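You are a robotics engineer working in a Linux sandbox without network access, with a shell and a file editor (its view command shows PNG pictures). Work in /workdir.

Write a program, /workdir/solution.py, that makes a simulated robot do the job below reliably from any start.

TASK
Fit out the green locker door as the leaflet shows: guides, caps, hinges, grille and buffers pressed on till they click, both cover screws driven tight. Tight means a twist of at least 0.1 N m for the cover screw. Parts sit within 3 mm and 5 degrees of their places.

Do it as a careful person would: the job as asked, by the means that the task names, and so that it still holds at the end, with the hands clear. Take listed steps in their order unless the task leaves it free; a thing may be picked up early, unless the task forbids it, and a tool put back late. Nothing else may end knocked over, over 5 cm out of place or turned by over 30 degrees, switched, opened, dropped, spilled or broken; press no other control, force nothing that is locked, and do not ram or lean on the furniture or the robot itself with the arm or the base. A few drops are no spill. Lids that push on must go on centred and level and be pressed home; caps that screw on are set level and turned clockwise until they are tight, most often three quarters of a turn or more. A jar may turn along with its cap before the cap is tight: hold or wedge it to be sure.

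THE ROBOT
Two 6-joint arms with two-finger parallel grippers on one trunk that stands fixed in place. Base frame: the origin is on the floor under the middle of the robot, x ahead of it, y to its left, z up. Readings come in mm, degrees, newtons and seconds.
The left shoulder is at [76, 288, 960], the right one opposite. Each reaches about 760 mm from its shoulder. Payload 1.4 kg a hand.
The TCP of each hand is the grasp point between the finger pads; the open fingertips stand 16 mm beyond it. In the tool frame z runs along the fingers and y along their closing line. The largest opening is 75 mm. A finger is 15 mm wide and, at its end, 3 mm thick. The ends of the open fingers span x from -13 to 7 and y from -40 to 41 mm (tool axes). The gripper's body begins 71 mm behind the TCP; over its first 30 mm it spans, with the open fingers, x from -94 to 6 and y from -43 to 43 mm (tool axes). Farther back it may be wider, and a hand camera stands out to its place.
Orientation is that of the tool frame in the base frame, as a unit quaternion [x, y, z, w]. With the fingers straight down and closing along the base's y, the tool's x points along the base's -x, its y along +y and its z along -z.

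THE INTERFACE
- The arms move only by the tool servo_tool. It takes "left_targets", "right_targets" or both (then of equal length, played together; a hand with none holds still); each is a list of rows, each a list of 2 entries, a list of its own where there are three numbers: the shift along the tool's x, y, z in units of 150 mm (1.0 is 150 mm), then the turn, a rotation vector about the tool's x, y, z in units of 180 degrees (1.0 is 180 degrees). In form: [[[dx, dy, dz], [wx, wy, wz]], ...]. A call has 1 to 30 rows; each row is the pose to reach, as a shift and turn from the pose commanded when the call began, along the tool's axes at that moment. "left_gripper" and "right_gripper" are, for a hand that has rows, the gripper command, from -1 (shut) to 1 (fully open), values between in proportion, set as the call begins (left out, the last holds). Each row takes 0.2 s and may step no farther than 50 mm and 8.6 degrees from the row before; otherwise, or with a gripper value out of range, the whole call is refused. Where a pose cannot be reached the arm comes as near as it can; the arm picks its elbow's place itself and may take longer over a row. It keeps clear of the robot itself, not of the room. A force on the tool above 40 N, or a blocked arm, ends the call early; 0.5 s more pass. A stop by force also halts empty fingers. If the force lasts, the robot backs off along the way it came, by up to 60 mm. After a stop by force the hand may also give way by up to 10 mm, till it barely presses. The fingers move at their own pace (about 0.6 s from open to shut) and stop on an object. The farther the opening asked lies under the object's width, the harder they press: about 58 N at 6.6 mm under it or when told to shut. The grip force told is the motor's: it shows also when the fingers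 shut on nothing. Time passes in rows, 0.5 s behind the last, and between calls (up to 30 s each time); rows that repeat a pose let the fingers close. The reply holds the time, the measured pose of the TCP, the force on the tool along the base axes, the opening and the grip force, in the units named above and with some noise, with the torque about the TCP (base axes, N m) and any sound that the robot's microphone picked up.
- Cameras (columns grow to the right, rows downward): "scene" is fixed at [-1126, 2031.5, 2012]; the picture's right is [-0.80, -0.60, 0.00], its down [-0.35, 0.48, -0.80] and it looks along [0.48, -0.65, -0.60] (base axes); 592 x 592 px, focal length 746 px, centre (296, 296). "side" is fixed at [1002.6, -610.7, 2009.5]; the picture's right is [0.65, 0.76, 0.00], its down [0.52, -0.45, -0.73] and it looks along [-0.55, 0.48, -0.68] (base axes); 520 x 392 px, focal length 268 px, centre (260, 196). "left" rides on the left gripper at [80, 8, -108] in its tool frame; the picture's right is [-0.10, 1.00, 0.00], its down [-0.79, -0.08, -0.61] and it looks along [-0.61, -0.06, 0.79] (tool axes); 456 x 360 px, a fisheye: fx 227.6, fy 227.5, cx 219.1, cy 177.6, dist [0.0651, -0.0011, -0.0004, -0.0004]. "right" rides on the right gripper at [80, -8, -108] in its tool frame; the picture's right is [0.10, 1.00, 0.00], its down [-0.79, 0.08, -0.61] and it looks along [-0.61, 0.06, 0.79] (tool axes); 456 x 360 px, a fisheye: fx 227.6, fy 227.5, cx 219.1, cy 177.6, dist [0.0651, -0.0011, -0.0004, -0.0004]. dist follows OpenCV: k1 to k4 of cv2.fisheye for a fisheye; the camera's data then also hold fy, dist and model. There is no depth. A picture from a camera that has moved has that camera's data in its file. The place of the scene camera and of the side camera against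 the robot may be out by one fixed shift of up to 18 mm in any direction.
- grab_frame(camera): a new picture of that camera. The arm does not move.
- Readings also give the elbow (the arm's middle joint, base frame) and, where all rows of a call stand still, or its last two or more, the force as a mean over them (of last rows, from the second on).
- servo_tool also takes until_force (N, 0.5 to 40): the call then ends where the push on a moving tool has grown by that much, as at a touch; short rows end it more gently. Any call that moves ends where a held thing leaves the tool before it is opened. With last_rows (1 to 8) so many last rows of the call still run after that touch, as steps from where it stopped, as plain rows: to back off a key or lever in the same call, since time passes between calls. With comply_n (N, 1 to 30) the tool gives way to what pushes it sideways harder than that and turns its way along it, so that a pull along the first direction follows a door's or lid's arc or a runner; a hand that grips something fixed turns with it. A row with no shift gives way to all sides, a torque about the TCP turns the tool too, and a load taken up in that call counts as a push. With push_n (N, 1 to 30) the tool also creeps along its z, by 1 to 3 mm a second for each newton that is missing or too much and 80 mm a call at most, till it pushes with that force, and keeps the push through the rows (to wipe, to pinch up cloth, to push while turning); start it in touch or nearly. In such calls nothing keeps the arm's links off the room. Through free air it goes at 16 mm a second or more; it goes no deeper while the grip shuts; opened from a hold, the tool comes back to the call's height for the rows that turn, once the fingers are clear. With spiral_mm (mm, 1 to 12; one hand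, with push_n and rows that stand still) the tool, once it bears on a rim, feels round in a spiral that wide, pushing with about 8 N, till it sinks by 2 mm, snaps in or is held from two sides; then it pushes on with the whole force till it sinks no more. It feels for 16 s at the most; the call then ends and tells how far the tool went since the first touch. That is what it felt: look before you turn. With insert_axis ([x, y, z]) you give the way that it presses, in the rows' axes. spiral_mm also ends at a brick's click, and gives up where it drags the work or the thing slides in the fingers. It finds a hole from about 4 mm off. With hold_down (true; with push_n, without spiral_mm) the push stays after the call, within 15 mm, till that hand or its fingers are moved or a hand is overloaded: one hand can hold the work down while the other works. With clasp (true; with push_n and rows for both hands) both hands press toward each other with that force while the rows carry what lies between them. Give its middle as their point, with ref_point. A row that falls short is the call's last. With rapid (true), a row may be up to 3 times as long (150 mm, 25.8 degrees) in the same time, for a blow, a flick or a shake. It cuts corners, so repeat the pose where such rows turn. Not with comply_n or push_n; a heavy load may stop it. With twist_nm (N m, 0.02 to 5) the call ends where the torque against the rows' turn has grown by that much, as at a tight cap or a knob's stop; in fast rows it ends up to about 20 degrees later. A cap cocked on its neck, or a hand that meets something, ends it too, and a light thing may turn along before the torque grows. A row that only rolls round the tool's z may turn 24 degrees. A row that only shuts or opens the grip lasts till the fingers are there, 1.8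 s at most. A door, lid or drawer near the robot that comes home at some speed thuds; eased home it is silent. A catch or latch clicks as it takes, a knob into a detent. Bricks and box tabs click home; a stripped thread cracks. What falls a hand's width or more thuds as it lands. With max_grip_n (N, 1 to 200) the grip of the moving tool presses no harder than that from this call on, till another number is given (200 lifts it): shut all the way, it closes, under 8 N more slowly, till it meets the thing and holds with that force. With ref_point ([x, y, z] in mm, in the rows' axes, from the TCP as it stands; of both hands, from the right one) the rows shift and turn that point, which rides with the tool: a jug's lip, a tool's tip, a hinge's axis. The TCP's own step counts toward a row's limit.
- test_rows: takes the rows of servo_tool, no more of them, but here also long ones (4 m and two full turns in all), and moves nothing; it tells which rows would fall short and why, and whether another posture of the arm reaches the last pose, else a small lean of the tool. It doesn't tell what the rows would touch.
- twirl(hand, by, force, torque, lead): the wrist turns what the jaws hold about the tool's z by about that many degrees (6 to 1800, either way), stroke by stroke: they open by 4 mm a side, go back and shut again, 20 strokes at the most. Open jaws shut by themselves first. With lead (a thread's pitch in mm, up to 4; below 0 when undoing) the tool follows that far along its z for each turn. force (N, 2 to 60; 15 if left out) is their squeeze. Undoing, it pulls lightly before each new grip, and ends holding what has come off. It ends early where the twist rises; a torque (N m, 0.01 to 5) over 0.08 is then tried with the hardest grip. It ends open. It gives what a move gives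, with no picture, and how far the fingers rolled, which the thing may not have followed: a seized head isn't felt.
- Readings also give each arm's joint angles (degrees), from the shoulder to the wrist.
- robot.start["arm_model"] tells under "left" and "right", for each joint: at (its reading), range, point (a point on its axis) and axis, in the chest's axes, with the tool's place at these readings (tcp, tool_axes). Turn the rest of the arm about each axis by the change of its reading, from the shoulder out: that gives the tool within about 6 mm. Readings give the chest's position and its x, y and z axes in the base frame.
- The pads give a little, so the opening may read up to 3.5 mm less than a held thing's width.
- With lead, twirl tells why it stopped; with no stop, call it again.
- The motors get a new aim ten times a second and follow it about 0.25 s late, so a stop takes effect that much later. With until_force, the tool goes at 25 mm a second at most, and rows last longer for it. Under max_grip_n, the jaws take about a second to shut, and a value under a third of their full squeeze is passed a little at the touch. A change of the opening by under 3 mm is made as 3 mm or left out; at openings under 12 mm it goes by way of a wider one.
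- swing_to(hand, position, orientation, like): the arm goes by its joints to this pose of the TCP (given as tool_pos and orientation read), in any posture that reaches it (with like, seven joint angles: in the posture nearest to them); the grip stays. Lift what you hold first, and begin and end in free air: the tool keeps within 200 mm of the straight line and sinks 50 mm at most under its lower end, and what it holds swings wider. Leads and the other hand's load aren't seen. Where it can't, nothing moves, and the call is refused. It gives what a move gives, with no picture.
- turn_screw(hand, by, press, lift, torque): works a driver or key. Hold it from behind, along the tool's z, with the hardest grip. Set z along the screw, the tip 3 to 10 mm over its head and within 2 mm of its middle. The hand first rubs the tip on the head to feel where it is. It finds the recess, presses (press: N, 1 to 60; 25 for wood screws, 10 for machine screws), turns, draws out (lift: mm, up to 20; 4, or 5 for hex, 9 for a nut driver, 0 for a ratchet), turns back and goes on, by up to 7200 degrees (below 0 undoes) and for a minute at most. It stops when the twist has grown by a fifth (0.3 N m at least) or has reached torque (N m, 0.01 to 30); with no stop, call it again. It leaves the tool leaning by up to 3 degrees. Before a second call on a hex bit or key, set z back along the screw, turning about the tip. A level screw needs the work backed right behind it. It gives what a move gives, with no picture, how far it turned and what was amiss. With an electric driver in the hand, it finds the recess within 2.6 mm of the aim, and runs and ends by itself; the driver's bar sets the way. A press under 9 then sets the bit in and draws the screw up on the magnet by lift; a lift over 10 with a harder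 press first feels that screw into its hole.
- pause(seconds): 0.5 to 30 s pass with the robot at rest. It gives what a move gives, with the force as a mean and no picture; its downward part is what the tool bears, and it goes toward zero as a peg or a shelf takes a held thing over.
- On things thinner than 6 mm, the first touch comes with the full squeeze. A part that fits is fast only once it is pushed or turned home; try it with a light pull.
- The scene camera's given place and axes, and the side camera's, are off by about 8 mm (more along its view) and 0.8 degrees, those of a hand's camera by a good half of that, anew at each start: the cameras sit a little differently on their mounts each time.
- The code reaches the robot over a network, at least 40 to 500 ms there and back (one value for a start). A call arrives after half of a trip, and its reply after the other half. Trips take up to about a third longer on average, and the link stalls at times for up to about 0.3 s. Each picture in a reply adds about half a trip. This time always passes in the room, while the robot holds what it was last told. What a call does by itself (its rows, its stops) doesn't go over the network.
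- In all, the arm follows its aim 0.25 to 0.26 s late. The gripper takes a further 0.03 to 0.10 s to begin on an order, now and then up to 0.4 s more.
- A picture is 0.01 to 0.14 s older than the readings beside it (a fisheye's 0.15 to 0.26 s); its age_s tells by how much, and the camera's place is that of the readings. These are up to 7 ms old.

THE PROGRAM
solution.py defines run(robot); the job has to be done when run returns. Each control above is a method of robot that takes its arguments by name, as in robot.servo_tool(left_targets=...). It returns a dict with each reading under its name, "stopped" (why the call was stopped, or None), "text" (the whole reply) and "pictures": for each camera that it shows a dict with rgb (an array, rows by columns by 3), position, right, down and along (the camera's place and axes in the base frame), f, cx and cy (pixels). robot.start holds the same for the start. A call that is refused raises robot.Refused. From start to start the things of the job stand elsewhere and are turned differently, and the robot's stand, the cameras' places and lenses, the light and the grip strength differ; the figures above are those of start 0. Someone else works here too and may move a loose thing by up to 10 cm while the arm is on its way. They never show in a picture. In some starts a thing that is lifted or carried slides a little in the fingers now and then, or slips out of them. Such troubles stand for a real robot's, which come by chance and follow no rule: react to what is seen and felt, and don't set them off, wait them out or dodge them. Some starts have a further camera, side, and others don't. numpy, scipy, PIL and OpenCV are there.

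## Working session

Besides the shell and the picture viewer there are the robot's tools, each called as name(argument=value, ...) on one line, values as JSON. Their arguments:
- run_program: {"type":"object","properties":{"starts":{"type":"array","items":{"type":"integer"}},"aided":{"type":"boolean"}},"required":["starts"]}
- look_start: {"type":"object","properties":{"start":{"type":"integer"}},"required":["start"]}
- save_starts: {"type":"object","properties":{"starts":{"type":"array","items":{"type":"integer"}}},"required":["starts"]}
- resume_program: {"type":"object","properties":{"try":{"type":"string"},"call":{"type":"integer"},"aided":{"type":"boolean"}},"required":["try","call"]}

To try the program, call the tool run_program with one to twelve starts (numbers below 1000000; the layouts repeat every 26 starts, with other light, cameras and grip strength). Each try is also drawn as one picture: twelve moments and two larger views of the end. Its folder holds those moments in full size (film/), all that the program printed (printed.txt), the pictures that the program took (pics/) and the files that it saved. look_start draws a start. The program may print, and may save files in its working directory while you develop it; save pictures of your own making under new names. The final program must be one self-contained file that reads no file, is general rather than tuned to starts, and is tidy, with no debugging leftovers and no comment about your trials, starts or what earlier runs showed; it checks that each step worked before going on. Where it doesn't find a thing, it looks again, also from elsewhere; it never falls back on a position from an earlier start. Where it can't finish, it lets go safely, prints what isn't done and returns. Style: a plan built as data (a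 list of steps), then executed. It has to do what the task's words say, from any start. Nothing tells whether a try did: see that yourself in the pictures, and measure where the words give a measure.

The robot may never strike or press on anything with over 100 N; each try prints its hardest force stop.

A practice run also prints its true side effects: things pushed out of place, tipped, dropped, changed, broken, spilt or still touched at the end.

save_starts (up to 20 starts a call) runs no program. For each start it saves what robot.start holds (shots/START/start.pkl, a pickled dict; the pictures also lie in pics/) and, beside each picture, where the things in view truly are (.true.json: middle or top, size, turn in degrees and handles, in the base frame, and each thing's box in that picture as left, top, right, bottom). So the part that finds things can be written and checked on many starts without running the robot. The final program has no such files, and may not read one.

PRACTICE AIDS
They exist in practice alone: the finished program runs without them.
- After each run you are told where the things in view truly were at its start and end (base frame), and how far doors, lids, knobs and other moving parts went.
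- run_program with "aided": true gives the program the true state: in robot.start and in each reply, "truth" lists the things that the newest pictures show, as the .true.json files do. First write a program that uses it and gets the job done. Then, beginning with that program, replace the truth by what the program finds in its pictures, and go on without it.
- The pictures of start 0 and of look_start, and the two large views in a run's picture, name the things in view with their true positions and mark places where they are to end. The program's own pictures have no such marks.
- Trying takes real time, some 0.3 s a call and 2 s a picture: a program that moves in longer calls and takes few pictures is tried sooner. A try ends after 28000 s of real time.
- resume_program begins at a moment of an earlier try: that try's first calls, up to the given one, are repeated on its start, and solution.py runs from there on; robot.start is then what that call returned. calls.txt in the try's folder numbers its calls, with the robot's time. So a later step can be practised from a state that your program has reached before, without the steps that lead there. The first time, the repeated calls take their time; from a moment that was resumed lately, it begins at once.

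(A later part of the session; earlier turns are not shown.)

```bash
cd /workdir; cat src/76_fitting.py; cat src/80_plan.py
```

```text
# ---------------------------------------------------------------- fitting parts

MOVES = 50
# Where fingertips may press on a part, and how far apart.
PRESS_POINTS = {"grille": ((0, 0, 16.2), 26), "hinge": ((-2, 0, 2.5), 0), "stiffener": ((0, 0, 15.7), 14)}
FINGERTIP = np.array([(x, y, 16.7) for x in (-5.5, 6.3) for y in (-2.6, 2.6)])
SQUARE, SCREW_HEAD, THREAD = 8, 10.5, 6
COVER_TOP = FLOOR + 33.6
TWIST = 0.17
# The tries at a seat: how the aim is shifted along the camera's line of sight, and whether the hand then feels around.
PECKS = [(0, False), (0, False), (1, True), (-1, False), (0, True), (1.8, False), (-1.8, False)]


def height(arm, seat):
    """How far the load is above where it would be in the seat."""
    log("  height", offset(arm.pose @ arm.load.pose, seat))  #DBG
    return carry(arm.pose @ arm.load.pose - seat, arm.load.part.kind.feet)[:, 2].max()


def riding(seat, host):
    """A seat on a part that can turn in its own, moved along with that part."""
    return shifted(seat, (carry(host.pose @ inverse(host.seat), seat[:3, 3]) - seat[:3, 3]) * (1, 1, 0))


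class Fitter(Handler):
    """Carries out the steps of the job."""

    def named(self, name):
        return next(part for part in self.parts if part.kind.name == name)

    def routes(self, step, part, shunned=None, highest=FLOOR):
        return Routes(part.kind, step.goals(), self.arms, Room(self.bodies(part), shunned), highest, step.pressed_in_hand)

    def gather(self, _):
        """Bring far parts nearer, while the empty door lets the hands reach out low over it."""
        for part in [part for part in self.parts if part.kind.pinches and remoteness(self.arms, part.centre) > 10]:
            step = next(step for step in PLAN if step.name == part.kind.name)
            with contextlib.suppress(Trouble):
                self.work(step, part, self.routes(step, part, highest=0), aside=True)

    def fit(self, step):
        """Bring the loose part for which that is easiest to the step's place, and see that it sits there."""
        self.review(step)
        loose = [part for part in self.parts if part.kind.name == step.name and not part.fitted] or [self.search(step.name)]
        offers = [(part, self.routes(step, part)) for part in loose]
        self.work(step, *min(offers, key=lambda offer: offer[1].best_pick(offer[0].pose)[0]))

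    def work(self, step, part, routes=None, aside=False):
        """Take the next move that the part's state calls for, till it is fitted, or only set aside on the board."""
        routes, presses = routes or self.routes(step, part), 0
        shunned = routes.room.shunned
        for _ in range(MOVES):
            holder, self.attempt = next((arm for arm in self.arms if arm.load), None), None
            try:
                if holder and aside:
                    return self.lay_down(holder, routes.room, routes.any_place(holder))
                if holder and step.over and self.shaken:
                    self.lay_down(holder, routes.room, routes.any_place(holder))
                    self.review(step)
                elif holder:
                    self.deliver(holder, step, routes)
                elif not part.sure:
                    part = self.search(step.name, part)
                elif step.name in PRESS_POINTS and within(part.kind.apart(part.pose, step.seat), *(14, 20) if presses < 4 else (2.3, 3.5)):
                    presses += 1
                    if not (step.framed and presses == 2 and self.edge_in(part, step, routes.room)):
                        self.press(part, step, shunned, presses > 2)
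                else:
                    presses = 0
                    self.fetch(part, routes)
            except Mishap:
                log("  MISHAP", sys.exception())  #DBG
                self.back_off()
                if self.attempt is not None:
                    shunned.append(self.attempt)
                    routes = self.routes(step, part, shunned, routes.highest)
            if part.fitted:
                return None
        raise Trouble(f"the {step.name} does not go home")

    def review(self, step):
        """If something has fallen, look at the parts that this step shuts in, and fit those again that it has knocked out."""
        if step.over and self.shaken:
            for part in [part for part in self.parts if part.kind.name in step.over]:
                for view in self.look_at(part.centre, []):
                    self.inspect(view.arm, part, part.step)
                if not part.fitted:
                    self.work(part.step, part)
            self.square(self.named("follower").step)
            self.shaken = False

    def fetch(self, part, routes):
        """Take a part in the hold that its best route starts with, or else in any way that gets it out, or else shove it."""
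        cost, hold, tool = routes.best_pick(part.pose)
        log(" fetch %.1f" % cost, part.centre, describe(routes, hold, tool))  #DBG
        if np.isfinite(cost) and routes.room.wariness(tool) < 1.5:
            arm, grip = divmod(hold, len(routes.grips.poses))
            part.pose = tool @ inverse(routes.grips.poses[grip])
            return self.take(self.arms[arm], part, tool, routes.grips.widths[grip], hold)
        grips = rough_grips(part, self.arms, routes.room)
        if not grips or grips[0][0] > 2.2:
            grips = sorted(grips + [grip for side in BOTH for grip in rough_grips(part, self.arms, routes.room, 2.7 * side)], key=first)
        log(" rough", [round(each[0], 1) for each in grips[:3]])  #DBG
        handy = grips and grips[0][0] < 2.2 + 2 * (len(routes.room.shunned) % 3 == 2)
        pushes = [] if handy else shoves(part, self.arms, routes.room, easing_shifts(part, self.arms, routes.room))
        if pushes:
            log(" shove %.1f" % pushes[0][0], pushes[0][1].hand, pushes[0][2][:3, 2], *pushes[0][3:])  #DBG
            self.shove(pushes[0][1], part, *pushes[0][2:])
            return routes.room.shunned.append(self.attempt)
        if not grips:
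            raise Trouble(f"no hand can take the {part.kind.name}")
        _, arm, tool, gap = grips[0]
        return self.take(arm, part, tool, gap - 6)

    def deliver(self, arm, step, routes):
        """Bring the load to its place, or lay it down where it can be taken in a better way."""
        pose, goal = (None, None) if arm.load.hold is None else routes.best_place(arm.load.hold)
        log(" deliver", goal, None if pose is None else pose[:3, 3])  #DBG
        if goal is None:
            self.lay_down(arm, routes.room, routes.any_place(arm) if pose is None else pose)
        else:
            self.insert(arm, step, routes.room, pose, goal > 0)

    def insert(self, arm, step, room, seat, leans):
        """Lower the load into its seat, aiming anew while it stands on the rim, and let go. A leaning one is not pressed."""
        part, load, aim = arm.load.part, arm.load, seat
        rim = part.kind.filling[:, 2].min() - room.tight.clearance(carry(seat, part.kind.filling))
        back = unit(seat[:3, 2] * (1, 1, 0)) if leans and step.framed else 0 * Z
        for tries, (peck, feeling) in enumerate(PECKS):
            view, aim = self.hover(arm, room, aim if step.on else seat, rim + (7 if tries else 10))
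            if step.on:
                aim = riding(seat, self.track(self.named(step.on), [view]))
            ray, self.attempt = unit(view.camera[:3, 3] - aim[:3, 3]), aim @ inverse(load.pose)
            shift = (rim - 0.7) * Z + peck * unit(ray * (1, 1, 0)) * 0.6 / max(ray[2], 0.35) - 1.5 * back
            arm.ease_to(shifted(self.attempt, shift), np.clip(part.kind.model.radius, 25, 120))
            if back.any():
                arm.ease_to(shifted(self.attempt, shift * (1, 1, 0)))
                arm.creep(arm.pose, 3.5 * back)
            else:
                arm.push(min(step.push, 5), 10)
                self.press_home(arm, step, aim, rim, feeling and strut(arm.pose) < 35, leans)
                arm.push(1, 4)
            if arm.clicked or self.is_down(arm, step, aim, rim):
                self.release(arm)
                return self.inspect(arm, part, step)
        load.hold, part.seen_close = None, False
        raise Mishap(f"the {step.name} did not find its seat")

    def press_home(self, arm, step, seat, rim, feeling, leans):
        """Push on a load that is not yet home, and feel around for the seat if that is wanted."""
        def short():
            return not arm.clicked and (step.clicks or height(arm, seat) > 1.5)

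        def entered():
            return height(arm, seat) < rim - 3 or (step.clicks and rim < 6)

        if short() and feeling and not entered():
            arm.push(8, 10, spiral_mm=8)
        if short() and entered() and not leans:
            centre = carry(arm.load.pose, arm.load.part.kind.centre)
            if step.clicks:
                arm.bear(step.push, centre)
            else:
                arm.push(9)
            if short() and feeling:
                arm.push(8, 10, spiral_mm=4)
            if short() and step.clicks and height(arm, seat) < 2.5:
                arm.bear(step.push + 5, centre)

    def is_down(self, arm, step, seat, rim):
        """Look whether the load is down in its seat, and has not only turned in the fingers.

        If it stands on the rim, that tells how low it hangs, which a picture along the camera's ray does not."""
        view, kind = self.look(arm), arm.load.part.kind
        above, pose = height(arm, seat), arm.pose @ arm.load.pose
        if step.clicks and abs(above) < 3.3:
            self.find_load(view)
            miss = kind.apart(arm.pose @ arm.load.pose, seat)
            return within(miss, 4, 7) and not (step.framed and miss[0] < -2.5)
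        if not step.clicks and above < max(3.3, 0.45 * rim):
            return np.hypot(*kind.apart(pose, seat)[:2]) < 7
        if abs(rim - above) < rim / (2 if step.clicks else 5):
            ray = unit(view.camera[:3, 3] - carry(pose, kind.centre))
            arm.load.pose = inverse(arm.pose) @ shifted(pose, 0.8 * (rim - above) * ray)
        return False

    def track(self, host, views):
        """Find how far a part has turned in its seat, and take along those that are hooked on it."""
        loads = [(arm.load.part.kind.model, arm.pose @ arm.load.pose) for arm in self.arms if arm.load]
        for scales in ((), (4, 2), (2, 1), (1, 1)):
            others = FURNITURE + self.bodies(host) + loads
            host.pose = fit_body(host.kind.model, host.pose, views, lambda _: others, np.array([0.2, 0.2, 0.02, 0.02, 0.02, 5]), scales)
            for part in self.parts:
                if part.host is host:
                    part.pose = riding(part.seat, host)
        log("  host", offset(host.pose, host.seat))  #DBG
        [show(self, view, host, "host") for view in views]  #DBG
        return host

    def inspect(self, arm, part, step):
        """Look at a part that has been let go at its place, and note whether it sits there."""
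        kind, views, clicked = part.kind, [self.look(arm)], arm.clicked and step.clicks
        seat = min((step.seat @ turn for turn in kind.symmetry), key=lambda pose: np.linalg.norm(offset(pose, part.pose)[3:]))
        part.step, part.seat, part.host, released = step, seat, step.on and self.named(step.on), part.pose
        if part.host:
            seat = riding(seat, self.track(part.host, views))
        views += [view for eye in carry(seat, kind.eyes) for view in self.look_at(eye, [])]
        starts = [shifted(seat, 4 * Z), released, *kind.twins(released)[:not clicked]]
        starts += [shifted(seat, (x, 0, 3)) for x in (-6, 6) if step.framed and not clicked]
        starts += [nudged(seat, np.r_[0, 0, 0, 3 * unit(np.cross(Z, eye - carry(seat, kind.centre)))], eye) for eye in carry(seat, kind.eyes)]
        starts += [shifted(seat, (0, y, 0)) for y in (-8, 8) if len(kind.eyes)]
        for _ in range(3):
            evidence = [self.evidence(view, part) for view in views]
            home = refined(kind, seat, evidence, (2, 1, 1), False, 0.12)
            free = ranked(refined(kind, pose, evidence, (4, 2, 2, 1, 1), False, 0.6) for pose in starts)[0]
            miss, astray = kind.apart(home.pose, seat), kind.apart(free.pose, seat)
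            unrivalled = within(astray, 2, 3.5) or free.score < (1.15 if np.hypot(*astray[:2]) < 4.5 else 1.03) * home.score + 3
            sits = home.sharpness > 0.3 and home.score > 2.5 and within(miss, 2, 3.5) and unrivalled
            sits = sits or (clicked and (home.sharpness > 0.5 or len(views) > 2 and free.sharpness < home.sharpness + 0.5))
            log("  inspect", sits, arm.clicked, home.info, miss, free.info, kind.apart(free.pose, seat))  #DBG
            show(self, views[-1], home if sits else free, "ok" if sits else "bad")  #DBG
            if sits or len(views) > 2:
                break
            views += self.look_at(carry(seat, kind.centre), views)
        part.pose, part.host = (nudged(seat, miss * LEVEL), part.host) if sits else (free.pose, None)
        part.sure, part.fitted, part.level = sits or free.sharpness > 0.5, sits and (clicked or not step.clicks), False

    def square(self, step):
        """Take the follower by its square and turn it back, if hooking the rods on has turned it."""
        part = self.named(step.name)
        for _ in range(5):
            views = self.look_at(part.centre, [])
            views += self.look_at(part.centre, views)
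            turn = offset(part.seat, self.track(part, views).pose) * (0, 0, 0, 0, 0, 1)
            if abs(turn[5]) < 2:
                return
            room = Room(self.bodies(part))
            holds, widths = holds_at(part.kind, [part.pose], self.arms, room, 10), grips_of(part.kind).widths
            holds = holds.only(widths[holds.holds % len(widths)] == SQUARE)
            if not len(holds.costs):
                break
            arm, tool = self.arms[holds.holds[holds.costs.argmin()] // len(widths)], squared(holds.tools[holds.costs.argmin()])
            self.travel(arm, shifted(tool, HOVER * Z), SQUARE + 8)
            self.look(arm)
            arm.glide(shifted(tool, 7 * Z), 40)
            arm.ease_to(tool)
            with self.pinching(arm, SQUARE, SQUARE + 8):
                arm.glide(nudged(arm.pose, turn, part.centre), 20, still=2)
            part.pose = nudged(part.pose, turn)
            arm.glide(shifted(arm.pose, HOVER * Z), 40)
        raise Trouble("the follower stays turned")

    def fingertips_on(self, part, room):
        """The arm, the pose and the opening with which its fingertips best press on a part."""
        (point, spread), offers = PRESS_POINTS[part.kind.name], []
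        for opening in {spread, 0}:
            leans = np.array(list(itertools.product(range(-90, 91, 10), range(0, 54, 3), (0,) if opening else range(-36, 37, 9))))
            tools = np.array([frame(turn=rot(heading * Z) @ rot(roll * X) @ leaning(0, pitch)) for heading, pitch, roll in leans])
            tips = carry(tools, FINGERTIP)
            lowest = np.exp(-5 * (tips - tips.min(1, keepdims=True))[..., 2:])
            spot = carry(part.pose, point)
            tools[:, :3, 3] = spot - (tips * lowest).sum(1) / lowest.sum(1)
            sagged = np.array([nudged(tool, np.r_[-3 * Z, 10 * np.cross(-Z, tool[:3, :3] @ STRUT)], spot) for tool in tools])
            spare = np.minimum(room.for_rest(tools, opening), room.for_rest(sagged, opening))
            costs = 2 * np.array([reach_cost(arm, tools) for arm in self.arms]) + np.abs(leans) @ (1 / 300, 1 / 300, 1 / 150)
            costs += 0.6 * (strut(tools) / 45) ** 2 + ramp(spare, 8, -2) + 0.3 * (opening < spread) + room.wariness(tools)
            costs += 0.4 * sum(tips < -3 for tips in room.for_tips(tools, opening, reliefs=[room.tight, room.exact.grown(3), room.loose]))
            costs[:, (room.for_tips(tools, opening, reliefs=[room.close])[0] < -3) | (spare < -2)] = np.inf
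            hand, best = np.unravel_index(costs.argmin(), costs.shape)
            log("  fingertips %.1f" % costs.min(), "%.0f" % self.arms[hand].reach(tools[best])[1], hand, opening, leans[best], "strut %.0f spare %.0f" % (strut(tools[best]), spare[best]))  #DBG
            offers.append((costs.min(), self.arms[hand], tools[best], opening))
        if np.isinf(min(offers, key=first)[0]):
            raise Mishap(f"no fingertip reaches the {part.kind.name}")
        return min(offers, key=first)[1:]

    def edge_in(self, part, step, room):
        """Shove a part that rests on the wall of its frame in by its edge. False if that is not called for or cannot be done."""
        miss = part.kind.apart(step.seat, part.pose)[:3] * (1, 1, 0)
        pushes = shoves(part, self.arms, room, [(1, miss + unit(miss))]) if np.linalg.norm(miss) > 3 else []
        pushes = [push for push in pushes if not push[-1]]
        if pushes:
            log(" edge in %.1f" % pushes[0][0], pushes[0][1].hand, pushes[0][2][:3, 2], *pushes[0][3:])  #DBG
            self.shove(pushes[0][1], part, *pushes[0][2:])
            self.inspect(pushes[0][1], part, step)
        return bool(pushes)

    def press(self, part, step, shunned, feeling):
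        """Slide a part that lies on its seat into line with the fingertips, and press it home if it was nearly in line."""
        arm, tool, opening = self.fingertips_on(part, Room(self.bodies(), shunned))
        grip = inverse(part.pose) @ tool
        self.travel(arm, shifted(tool, HOVER * Z), opening)
        part.pose = refined(part.kind, part.pose, [self.evidence(self.look(arm), part)], (2, 1, 1), False, 0.15).pose
        arm.glide(shifted(part.pose @ grip, 9 * Z), 40)
        arm.ease_to(shifted(part.pose @ grip, Z))
        arm.clicked, miss = False, part.kind.apart(step.seat, part.pose) * LEVEL
        log("  press", part.kind.apart(step.seat, part.pose))  #DBG
        if not within(part.kind.apart(step.seat, part.pose), 2.3, 3.5):
            if step.framed and angle_between(part.pose[:3, 2], Z) > 3.5 and not feeling:
                miss[:2] += 2.5 * unit(part.pose[:2, 2])
            goal = nudged(arm.pose, 1.1 * miss, part.centre)
            arm.push(2, 6)
            arm.wipe(goal)
            part.pose = nudged(part.pose, miss / 2, part.centre)
            if feeling and not (arm.clicked or step.framed) and strut(arm.pose) < 35:
                arm.push(8, 10, spiral_mm=3)
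        if within(miss, 2.5, 4) and not arm.clicked:
            shunned.append(tool)
            arm.bear(step.push + 2 + 5 * feeling, carry(inverse(grip), PRESS_POINTS[step.name][0]))
        part.fitted = arm.clicked
        arm.rise(HOVER * Z)
        self.inspect(arm, part, step)

    def stroke(self, place):
        """The arm and its poses for the longest clockwise stroke with the fingertips on a screw's head."""
        headings, offers = np.arange(150, -151, -7.5), []
        for arm, lean in itertools.product(self.arms, range(0, 36, 5)):
            pad = leaning(0, lean) @ np.array([(0.4 + min(lean, 15) / 5, 0, 15), (6.3, 0, 16.7)]).T
            tool = frame((-pad[0, 0], 0, COVER_TOP + 1.4 - pad[2, 1]), leaning(0, lean))
            tools = np.array([frame(np.multiply(place, (1, 1, 0)), heading * Z) @ tool for heading in headings])
            runs = [list(run) for fine, run in itertools.groupby(range(len(tools)), (arm.reach(tools)[1] > 4).__getitem__) if fine]
            for run in runs:
                spare = max(0, len(run) - 25) // 2
                offers.append((min(len(run), 25) - lean * 0.4, arm, tools[run[spare:len(run) - spare]]))
        if not offers:
            raise Trouble("no hand reaches a cover screw")
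        return max(offers, key=first)[1:]

    def drive(self, step):
        """Turn a screw in between the fingertips, stroke by stroke, till two strokes in a row meet the twist."""
        screw = min((part for part in self.parts if part.seat is not None), key=lambda part: np.linalg.norm(part.seat[:3, 3] - step.seat[:3, 3]))
        arm, tools = self.stroke(step.place)
        self.travel(arm, shifted(tools[0], 16 * Z), 22)
        if self.head_height(arm, screw) is None and not screw.sure:
            self.work(step, self.search(step.name, screw))
            raise Mishap("a cover screw was out of its hole")
        turned, stops = 0, 0
        while stops < 2:
            if turned > 400 * THREAD + 1000:
                raise Mishap("a cover screw does not get tight")
            arm.ease_to(tools[0])
            screw.sure = False
            with self.pinching(arm, SCREW_HEAD, 22):
                screw.sure = True
                free = arm.follow([arm.joints_for(tool) for tool in tools[1:]], twist_nm=TWIST)
                done = int(np.argmin([np.linalg.norm(offset(tool, arm.pose)[3:]) for tool in tools]))
            turned, stops = turned + max(7.5 * done, 30), 0 if free else 1 + stops * (done < 5)
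            log("  stroke", turned, stops, offset(arm.pose, tools[done]))  #DBG
            if stops < 2:
                arm.follow([arm.joints_for(shifted(tool, 2.5 * Z)) for tool in tools[done::-1]], still=3)
                if turned % 900 < 7.5 * len(tools):
                    self.look(arm)
        self.withdraw(arm, 22)
        if self.head_height(arm, screw) != 0 and turned < 330 * THREAD:
            raise Mishap("a cover screw is stuck before it is home")

    def head_height(self, arm, screw):
        """Look how much of a screw's thread is still out. None if the screw is not seen in its hole."""
        evidence = [self.evidence(self.look(arm), screw)]
        heads = {height: judged(screw.kind, shifted(screw.seat, (height - THREAD) * Z), evidence) for height in range(0, THREAD + 1, 2)}
        height = max(heads, key=lambda height: heads[height].score)
        log("  heads", *[head.info for head in heads.values()])  #DBG
        show(self, evidence[0].view, heads[height], "screw")  #DBG
        screw.pose = heads[height].pose
        return height if heads[height].score > 2 else None

    def finish(self):
        """Lay down what is still held, and take the hands away."""
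        for arm in self.arms:
            with contextlib.suppress(Trouble, ValueError):
                if arm.load:
                    part, arm.load.hold = arm.load.part, None
                    routes = Routes(part.kind, [(part.pose, 0)], self.arms, Room(self.bodies()))
                    self.lay_down(arm, routes.room, routes.any_place(arm))
        for arm in self.arms:
            with contextlib.suppress(Trouble):
                self.park(arm)


# ---------------------------------------------------------------- the job

@dataclass(frozen=True)
class Step:
    """A part goes to a place on the door, perhaps into a frame, onto another part or over others.

    It is pushed with some force, and may be set down with a lean where the arms are short."""
    name: str
    place: tuple = ()
    heading: float = 0
    push: float = 6
    clicks: bool = False
    lean: float = 0
    framed: bool = False
    on: str | None = None
    over: tuple = ()
    action: str = "fit"

    @property
    def seat(self):
        return frame(np.add(self.place, FLOOR * Z), self.heading * Z)

    @property
    def pressed_in_hand(self):
        return self.clicks and self.name not in PRESS_POINTS

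    def goals(self):
        """The poses in which the part may be let go, each with a cost."""
        corners, goals = KINDS[self.name].model.corners, [(self.seat, 0)]
        for lean in np.arange(4, self.lean + 1, 4):
            pose = self.seat @ frame(turn=-lean * Y)
            goals.append((shifted(pose, (FLOOR - carry(pose, corners)[:, 2].min()) * Z), 0.2 + lean * 0.04))
        return goals


PLAN = [
    Step("far parts", action="gather"),
    Step("lock case", (LOCK, 0, 0)),
    Step("follower", (LOCK, 0, 0)),
    Step("barrel", (LOCK, 22, 0)),
    Step("dead bolt", (LOCK, -26, 4.2)),
    Step("rod guide", (LOCK - 15, 135, 0), push=20, clicks=True),
    Step("rod guide", (LOCK + 15, -135, 0), push=20, clicks=True),
    Step("latch rod", (LOCK - 15, 0, 14), on="follower"),
    Step("latch rod", (LOCK + 15, 0, 14), heading=180, on="follower"),
    Step("follower", action="square"),
    Step("lock cover", (LOCK, 0, 0.6), over=("barrel", "dead bolt", "latch rod")),
    Step("cover screw", (LOCK, 68, 25.6), push=3),
    Step("cover screw", (LOCK, -68, 25.6), push=3),
    Step("cover screw", (LOCK, 68, 25.6), action="drive"),
    Step("cover screw", (LOCK, -68, 25.6), action="drive"),
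    Step("grille", (76, 0, 0), push=22, clicks=True, lean=40, framed=True),
    Step("hinge", (75.7, 108, 0), push=20, clicks=True),
    Step("hinge", (75.7, -108, 0), push=20, clicks=True),
    Step("stiffener", (22, 0, 0), lean=16),
    Step("push cap", (22, 141.8, 2), push=18, clicks=True),
    Step("push cap", (22, -141.8, 2), push=18, clicks=True),
    Step("buffer", (-92, 103, 0), push=18, clicks=True),
    Step("buffer", (-92, -103, 0), push=18, clicks=True),
]


def run(robot):
    fitter, left = Fitter(robot), list(PLAN)
    try:
        fitter.persist(fitter.survey)
        while left:
            fitter.persist(getattr(fitter, left[0].action), left[0])
            left.pop(0)
    except Exception as trouble:
        print(f"Stopped: {trouble}. Not done:", ", ".join(f"{step.action} {step.name}" for step in left))
    fitter.finish()
```

```bash
cd /workdir; cat src/66_routes.py
```

```text
# ---------------------------------------------------------------- grips and routes

ROLL = 5
RELEASE = 3.5
EASY_REACH = 645
TIP_POINTS = GRIPPERS["left"][1].solids[0].edge_points(5) * (1, 1.15, 1) + 2 * Z
HEEL = Solid([(x, y, z) for x, z in ((-48, -29.5), (-58, -39), (-94, -49), (-94, -68), (-48, -68)) for y in (0, 21)])
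SHANK_POINTS = np.concatenate([solid.edge_points(12) for solid in (*GRIPPERS["left"][1].solids[1:3], HEEL)])
BODY_POINTS = np.concatenate([box((-94, 6), span(45), (-101, -68.5)).edge_points(16),
                              box((74, 96), span(19), (-126, -104)).edge_points(10)])


def finger_points(points, *gaps):
    """Points of one finger, on both fingers at these openings."""
    return np.concatenate([(points + Y * np.asarray(gap)[..., None, None] / 2) * (1, side, 1) for gap in gaps for side in BOTH], -2)


class Grips:
    """The ways to hold a kind of part, as poses of the tool in its frame. The pinch lies at one of several places on the pads."""

    def __init__(self, kind):
        rolls = np.array([frame(turn=Y * angle) for angle in range(0, 360, ROLL)])
        ways = [(pinch, side, pad) for pinch in kind.pinches for side in BOTH for pad in pinch.pads]
        poses, costs = [], []
        for pinch, side, (x, z, cost) in ways:
            poses.append(frame(pinch.centre, turn_onto(Y, side * pinch.axis)) @ rolls @ frame((-x, 0, -z)))
            fingers = carry(poses[-1], finger_points(np.r_[TIP_POINTS, SHANK_POINTS], pinch.width + 1.5))
            room = np.minimum(kind.model.distance(fingers).min(1), kind.model.distance(carry(poses[-1], BODY_POINTS)).min(1) - 3)
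            deeper = carry(poses[-1], finger_points(TIP_POINTS + 2.5 * Z, pinch.width + 1.5))
            foot_hidden = (poses[-1][:, :3, 3] * poses[-1][:, :3, 0]).sum(1) > 30
            costs.append(np.where(room > 0, pinch.cost + cost + 0.5 * (kind.model.distance(deeper).min(1) < 0) + 0.4 * foot_hidden, np.inf))
        self.poses, self.costs = np.concatenate(poses), np.concatenate(costs)
        self.axes = np.repeat([pinch.axis for pinch, _, _ in ways], len(rolls), 0)
        self.widths = np.repeat([pinch.width for pinch, _, _ in ways], len(rolls))
        self.ways = ways  #DBG


grips_of = functools.cache(Grips)


class Room:
    """The space that some bodies on the furniture leave for a hand, and the hand's poses that have led to mishaps."""

    def __init__(self, bodies, shunned=None):
        self.exact, self.shunned = copy.deepcopy(GROUND), [] if shunned is None else shunned
        for body in bodies:
            self.exact.add(*body)
        self.close, self.tight, self.loose = (self.exact.grown(margin) for margin in (1, 2, 5))

    def for_tips(self, tools, *gaps, reliefs=None):
        """How far the fingertips could sink from these poses, with a narrow and with a wide berth."""
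        tips = carry(tools, finger_points(TIP_POINTS, *gaps).astype(np.float32))
        return [relief.clearance(tips) for relief in reliefs or (self.tight, self.loose)]

    def for_rest(self, tools, gap):
        """How far the rest of the hand could sink."""
        return np.minimum(*(self.loose.clearance(carry(tools, points.astype(np.float32)))
                            for points in (finger_points(SHANK_POINTS, gap), BODY_POINTS)))

    def cost(self, tools, width):
        opened = min(width + 2 * RELEASE, WIDEST)
        (tips, berth), rest = self.for_tips(tools, width, opened), self.for_rest(tools, opened)
        cost = 0.6 * ramp(tips, 3, -0.5) ** 2 + 0.3 * (berth < -1) + 0.6 * ramp(rest, 12, 2) ** 2
        return np.where((tips > -0.5) & (rest > 2), cost + self.wariness(tools), np.inf)

    def wariness(self, tools):
        return sum(np.exp(-(((tools - pose) / (0.3, 0.3, 0.3, 15)) ** 2).sum((-2, -1))) for pose in self.shunned)

    def opening(self, tool, width):
        """The widest of some openings around this width for which the fingertips have room."""
        openings = [min(width + 2 * slack, WIDEST) for slack in (8, 6, RELEASE)]
        room = [min(self.for_tips(tool, width, (width + each) / 2, each)[0], self.for_rest(tool, each), 1) for each in openings]
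        return next(each for each, clear in zip(openings, room) if clear >= room[-1] - 0.3)

    def free_spots(self, width, highest, count=18):
        """Places on the board, or as high up as the door's floor, with this much bare ground around them, the roomiest first."""
        grid = level_grid(BOARD.low, BOARD.high, 4, 0)
        heights = self.tight.at(grid)
        bare = (cv2.morphologyEx(heights, cv2.MORPH_GRADIENT, np.ones((3, 3))) < 0.5) & (heights > -1) & (heights < highest + 0.2)
        room = cv2.distanceTransform(np.pad(bare, 1).astype(np.uint8), cv2.DIST_L2, 5)[1:-1, 1:-1] * 4 + 4
        spots = []
        while len(spots) < count and room.max() > width:
            spots.append(grid[np.unravel_index(room.argmax(), room.shape)])
            room[np.linalg.norm(grid - spots[-1], axis=-1) < 65] = 0
        return spots


def ramp(values, start, end):
    return np.clip((values - start) / (end - start), 0, 1)


def reach_cost(arm, tools):
    """How awkward it is for the arm to come down on these poses."""
    above = tools.copy()
    above[:, 2, 3] += 30
    margin = np.minimum(arm.reach(tools)[1], arm.reach(above)[1] + 0.5)
    return np.where(margin > 1, 0.6 * ramp(margin, 12, 1) ** 2, np.inf)


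@dataclass
class Holds:
    """Ways to have a part in a hand at some places: which place, which arm and grip, the tool's pose and the cost."""
    places: np.ndarray
    holds: np.ndarray
    tools: np.ndarray
    costs: np.ndarray

    @staticmethod
    def joined(many):
        return Holds(*map(np.concatenate, zip(*(vars(each).values() for each in many))))

    def only(self, chosen):
        return Holds(*(values[chosen] for values in vars(self).values()))


def rolled(holds, steps):
    """The holds that are turned by so many steps about the closing line."""
    return holds + (holds + steps) % (360 // ROLL) - holds % (360 // ROLL)


def cheapest(keys, costs, size):
    best = np.full(size, np.inf)
    np.minimum.at(best, keys, costs)
    return best


def holds_at(kind, poses, arms, room, slant, counted=0):
    """The holds of a part at these poses, with the closing line no steeper than the slant."""
    grips, poses = grips_of(kind), np.reshape(poses, (-1, 1, 4, 4))
    batch = max(1, 400000 // (len(kind.symmetry) * len(grips.poses)))
    if len(poses) > batch:
        return Holds.joined([holds_at(kind, poses[k:k + batch], arms, room, slant, k) for k in range(0, len(poses), batch)])
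    if kind.symmetry is ROUND:
        spins = np.arctan2(poses[:, 0, 2, 1], poses[:, 0, 2, 0]) + np.pi / 2
        poses = poses @ np.reshape([frame(turn=Z * np.degrees(spin)) for spin in spins], poses.shape)
    poses = (poses @ np.array(kind.symmetry)).reshape(-1, 4, 4).astype(np.float32)
    upward, slopes = (poses[:, 2, :3] @ grips.poses[:, :3, k].T.astype(np.float32) for k in (2, 1))
    needed = (np.arange(len(poses)) % len(kind.symmetry) == 0)[:, None] | (grips.axes[:, 2] == 0)
    rows, picks = np.nonzero((upward < -0.55) & (np.abs(slopes) < np.sin(np.radians(slant))) & np.isfinite(grips.costs) & needed)
    tools = poses[rows] @ grips.poses[picks].astype(np.float32)
    corners = carry(tools, np.array([(6.3, 0, 16.7), (-5.5, 0, 16.7), (96, 0, -104), (-94, 0, -49)], np.float32))
    likely = np.flatnonzero(GROUND.clearance(corners) > -4)
    costs = np.full((len(arms), len(tools)), np.inf)
    costs[:, likely] = [reach_cost(arm, tools[likely]) for arm in arms]
    for width in np.unique(grips.widths):
        mine = np.flatnonzero(np.isfinite(costs).any(0) & (grips.widths[picks] == width))
        for some in np.array_split(mine, 1 + len(mine) // 500):
            costs[:, some] += room.cost(tools[some], width)
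    costs += grips.costs[picks] + 0.25 * (upward[rows, picks] + 1) + 1.5 * np.abs(slopes[rows, picks])
    hands, chosen = np.nonzero(np.isfinite(costs))
    return Holds(counted + rows[chosen] // len(kind.symmetry), hands * len(grips.poses) + picks[chosen], tools[chosen], costs[hands, chosen])


class Routes:
    """The cheapest ways to bring a part from any hold to one of its goals, with put-downs on the way where they help."""

    LEG = 1.2

    def __init__(self, kind, goals, arms, room, highest=FLOOR, pressed=False):
        self.kind, self.arms, self.room, self.highest, self.grips = kind, arms, room, highest, grips_of(kind)
        self.size = len(arms) * len(self.grips.poses)
        self.stops, self.spots, self.drops, self.rests = None, [], {}, None
        self.ends = holds_at(kind, [pose for pose, _ in goals], arms, room, 45)
        self.ends.costs += np.array([cost for _, cost in goals])[self.ends.places] + (2.5 if pressed else 0.4) * (strut(self.ends.tools) / 45) ** 2
        self.to_go = cheapest(self.ends.holds, self.ends.costs, self.size)

    def allow_stops(self):
        """Let the routes take in put-downs, in which the part may be let go with a tilt that it will lose."""
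        kind, poses, steadiness = self.kind, [], []
        width = min(kind.model.radius, kind.girth / 2 + 12)
        self.spots = self.room.free_spots(width, self.highest) or self.room.free_spots(width / 2, self.highest)
        for spot in self.spots:
            for rest, steady in kind.rests:
                for pose in kind.headings(rest, 15) if steady > 10 else ():
                    pose = shifted(pose, spot + Z * self.room.exact.at(spot))
                    points = carry(pose, kind.filling[::7])
                    if np.ptp(self.room.loose.at(points)) < 0.5 and np.ptp(self.room.exact.at(points)) < 0.5:
                        poses.append(pose)
                        steadiness.append(steady)
        stops = self.stops = holds_at(kind, poses, self.arms, self.room, 37 if kind.name == "hinge" else 12)
        steady, direct = np.array(steadiness), self.to_go
        tipping = {tilt: np.where(steady / 2 > abs(tilt) * ROLL * (1 + (steady < 15)), (1.5 + 10 * abs(tilt)) / steady, np.inf) for tilt in range(-3, 4)}
        for _ in range(5):
            onward = cheapest(stops.places, stops.costs + self.to_go[stops.holds], len(poses))
            self.drops = {tilt: self.LEG + cost + onward for tilt, cost in tipping.items()}
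            self.to_go = np.min([direct] + [cheapest(stops.holds, stops.costs + costs[stops.places], self.size)[rolled(np.arange(self.size), tilt)]
                                            for tilt, costs in self.drops.items()], 0)
        self.rests = np.reshape(poses, (-1, 4, 4)), onward

    def best_pick(self, pose):
        """The cost of the best route from this pose, its first hold and the tool's pose for that."""
        picks = holds_at(self.kind, [pose], self.arms, self.room, 37)
        if not len(picks.costs):
            return np.inf, None, None
        if self.stops is None and (picks.costs + self.to_go[picks.holds]).min() > self.LEG + 0.8:
            self.allow_stops()
        costs = picks.costs + self.to_go[picks.holds]
        return costs.min(), picks.holds[costs.argmin()], squared(picks.tools[costs.argmin()])

    def best_place(self, hold):
        """Where a part in this hold goes next: its pose, and the number of the goal, or None for a put-down."""
        offers = [(self.ends.costs[k], self.ends, k) for k in np.flatnonzero(self.ends.holds == hold)]
        offers += [(self.stops.costs[k] + costs[self.stops.places[k]], self.stops, k)
                   for tilt, costs in self.drops.items() for k in np.flatnonzero(self.stops.holds == rolled(hold, tilt))]
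        cost, each, k = min(offers, key=first, default=(np.inf, None, None))
        if np.isinf(cost):
            return None, None
        return squared(each.tools[k]) @ inverse(self.grips.poses[hold % len(self.grips.poses)]), each.places[k] if each is self.ends else None

    def onward_costs(self, poses):
        """The cost of going on after a part is let go in these poses, all over one spot."""
        rests, onward = self.rests
        near = np.linalg.norm(carry(rests, self.kind.centre[None])[:, 0, :2] - carry(poses[0], self.kind.centre)[:2], axis=1) < 5
        turns = (rests[near, None] @ np.array(self.kind.symmetry))[..., :3, :3]
        angles = np.degrees(np.arccos(np.clip((np.einsum("pij,rsij->prs", poses[:, :3, :3], turns).max(2) - 1) / 2, -1, 1)))
        return np.min(onward[near] + angles / 15, axis=1, initial=10)

    def any_place(self, arm):
        """A pose on free ground in which the hand can leave its load, however it holds it, and from which a route goes on."""
        if self.stops is None:
            self.allow_stops()
        load, kind, room, offers = arm.load, self.kind, self.room, []
        floors = np.array([(rest @ turn)[2, :3] for rest, steadiness in kind.rests for turn in kind.symmetry
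                           if steadiness > -1 and carry(rest, kind.centre)[2] < 40])
        rolls = (0, 20, -20, 36, -36) if kind.big else (0,)
        for roll, lean, spot in itertools.product(rolls, range(-35, 51, 5), self.spots):
            if roll and min(offers, key=first)[0] < 4:
                break
            poses = np.array([frame(turn=leaning(heading, lean) @ rot(roll * X)) @ load.pose for heading in range(-150, 151, 15)])
            poses[:, :3, 3] += spot - carry(poses, kind.centre[None])[:, 0]
            points = carry(poses, kind.skin[::3])
            poses[:, 2, 3] -= room.exact.clearance(points)
            tools = poses @ inverse(load.pose)
            drops = np.maximum(0, 0.5 - room.for_tips(tools, load.width, load.width + 2 * RELEASE)[0])
            tools[:, 2, 3] += drops
            tilt = np.degrees(np.arccos(np.clip(floors @ poses[0, 2, :3], -1, 1).max()))
            costs = (reach_cost(arm, tools) + room.cost(tools, load.width) + np.ptp(room.loose.at(points), axis=1)
                     + drops / 3 + tilt / 25 + abs(lean - 5) / 100 + 0.7 * self.onward_costs(poses))
            offers.append((costs.min(), tools[costs.argmin()] @ load.pose))
        cost, pose = min(offers, key=first, default=(np.inf, None))
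        log(" any place %.1f" % cost)  #DBG
        if np.isinf(cost):
            raise Trouble(f"there is no room to lay the {kind.name} down")
        return pose


def on_pads(points, inset):
    """Which points, in the tool's frame, lie between the pads by at least the inset."""
    x, z = points[..., 0], points[..., 2]
    return (x < 6.3 - inset) & (z < 16 - inset) & (z > -12) & (x - z > -21.5 + 1.4 * inset)


def rough_grips(part, arms, room, bias=0):
    """Grips that need not fit a part's faces, for getting it out of a tight place: cost, arm, tool's pose and opening.

    With a bias, one finger comes down close along the part, to get between it and a wall."""
    kind = part.kind
    points = carry(part.pose, kind.filling[np.random.default_rng(0).permutation(len(kind.filling))[:900]]).astype(np.float32)
    found = []
    for heading in range(0, 360, 12):
        ahead, leans = rot(heading * Z)[:, 0], np.array(list(itertools.product(range(-40, 53, 6), range(-28, 29, 7))))
        turns = np.array([frame(turn=rot(heading * Z) @ rot(roll * X) @ leaning(0, pitch)) for pitch, roll in leans], np.float32)
        for along in np.linspace(-1, 1, 7) * min(0.7 * kind.model.radius, 14):
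            tools, middle = turns.copy(), part.centre + along * ahead
            near = points[np.abs((points - middle) @ ahead) < 9]
            if len(near) < 20:
                continue
            tools[:, :3, 3] = middle - tools[:, :3, :3] @ (0, 0, 12)
            across = (near - tools[:, None, :3, 3]) @ tools[:, :3, 1:2]
            tools[:, :3, 3] += tools[:, :3, 1] * ((across.max(1) + across.min(1)) / 2 + bias)
            gaps = np.ptp(across, axis=1)[:, 0] + 6
            sinks = np.minimum(room.for_tips(tools, gaps - 8, gaps, reliefs=[room.exact if bias else room.close])[0] - 0.8, room.for_rest(tools, gaps) - 2)
            tools[:, 2, 3] -= np.minimum(sinks, 3)
            reaches = np.array([reach_cost(arm, tools) for arm in arms])
            for k in np.flatnonzero(np.isfinite(reaches).any(0) & (gaps < WIDEST)):
                local = carry(inverse(tools[k]), points)
                held, around = local[on_pads(local, 1)], local[on_pads(local, -2.5)]
                if len(held) < 15:
                    continue
                sides = [held[side * held[:, 1] > (side * held[:, 1]).max() - 0.7] for side in BOTH]
                line = sides[0].mean(0) - sides[1].mean(0)
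                wedge = max((side * around[:, 1]).max() - (side * held[:, 1]).max() for side in BOTH)
                spare = gaps[k] / 2 - np.abs(around[:, 1]).max()
                cost = (angle_between(line, Y) / 25) ** 2 + (wedge / 1.3) ** 2 + 8 / np.sqrt(len(held)) + abs(leans[k, 1]) / 50 + abs(along) / 30
                if spare + 0.7 * abs(bias) > 1.5 and line[1] > 3:
                    found.append((cost + reaches[:, k].min() + room.wariness(tools[k]), arms[reaches[:, k].argmin()], squared(tools[k]), gaps[k]))
    found = sorted(found, key=first)[:150]
    return sorted(((cost + 0.5 * sum(tips < 0 for tips in room.for_tips(tool, gap, gap + 3)), arm, tool, gap)
                   for cost, arm, tool, gap in found), key=first)


def remoteness(arms, spot):
    """How far a spot lies beyond the easy reach of both arms."""
    return min(np.linalg.norm(arm.outward(spot)) for arm in arms) - EASY_REACH


def easing_shifts(part, arms, room):
    """Free ways along the ground to where a part would be nearer or less hemmed in, each with what it gains."""
    points, berths = carry(part.pose, part.kind.skin), [room.exact.grown(margin) for margin in (3, 6, 9, 12)]

    def hardship(shift):
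        hemmed = sum(np.mean(berth.at(points + shift) > points[:, 2].min() + 3) for berth in berths)
        return max(remoteness(arms, part.centre + shift), 0) / 20 + hemmed + np.linalg.norm(shift) / 250

    for heading in range(0, 360, 20):
        way = rot(heading * Z)[:, 0]
        free = [way * length for length in (10, 25, 60, 120) if GROUND.at(part.centre + way * (length + 14)) >= TABLE
                and room.exact.clearance(points + np.linspace(way * 4, way * length, 12)[:, None]).min() > -2]
        if free:
            shift = min(free, key=hardship)
            yield hardship(0 * Z) - hardship(shift), shift


def shoves(part, arms, room, shifts):
    """Ways to make one of these shifts with the shut fingertips: cost, arm, tool's first pose, its stroke, and whether it wipes over the top."""
    points, found = carry(part.pose, part.kind.skin) - part.centre, []
    top, crowded = points[points[:, 2] > points[:, 2].max() - 0.5].mean(0) * (1, 1, 0), copy.deepcopy(room.close)
    crowded.add(*part.body)
    for (gain, shift), arm in itertools.product(shifts, arms):
        way, outward = unit(shift), unit(arm.outward(part.centre))
        angles = np.mgrid[-45:46:15, 0:61:4, -90:91:15].reshape(3, -1).T
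        turns = turn_onto(X, outward) @ Rotation.from_euler("ZYZ", angles * (1, -1, 1), degrees=True).as_matrix() @ DOWN
        starts = [(((points @ way).min() - gap) * way + beyond * outward, shift + (gap - 3) * way, gap / 40 - beyond / 15)
                  for gap, beyond in itertools.product((5, 9, 13), (0, 4))]
        for spot, stroke, cost in starts + [(top, 12 * way, 0)]:
            tools = np.tile(np.eye(4), (len(turns), 1, 1))
            tools[:, :3, :3] = turns
            tools[:, :3, 3] = part.centre + spot + (points[:, 2].min() + 4) * Z - turns @ (0.4, 0, 15.5)
            near = np.flatnonzero(arm.reach(tools)[1] > 1)[::1 + 4 * (remoteness([arm], part.centre) < 0)]
            if gain <= 0 or not len(near):
                continue
            tools = tools[near]
            later = [frame(stroke * share) @ tools for share in (0, 0.3, 0.6, 1)]
            rise = np.maximum(2 - np.min([room.for_rest(each, 0) for each in later], 0), 1 - room.for_tips(later[-1], 0, reliefs=[room.close])[0])
            start = np.maximum(rise, 1 - room.for_tips(tools, 0, reliefs=[crowded])[0])
            tools[:, 2, 3] += start
            lifted = (room.for_tips(tools, 0, reliefs=[room.close])[0] < 1.1) & (start > rise + 2)
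            costs = (np.maximum(reach_cost(arm, tools), reach_cost(arm, frame(stroke) @ tools)) + room.wariness(tools) - gain + cost
                     + 3 * (np.maximum(rise, 0) / np.ptp(points[:, 2])) ** 2 + np.clip((start - rise) / 2, 0, 1) + (start - rise) / 12
                     + 1.5 * lifted + np.abs(angles[near]) @ (1 / 300, 1 / 200, 1 / 400))
            best = costs.argmin()
            found.append((costs[best], arm, tools[best], stroke, start[best] > rise[best] + 2))
    return sorted((each for each in found if np.isfinite(each[0])), key=first)
```

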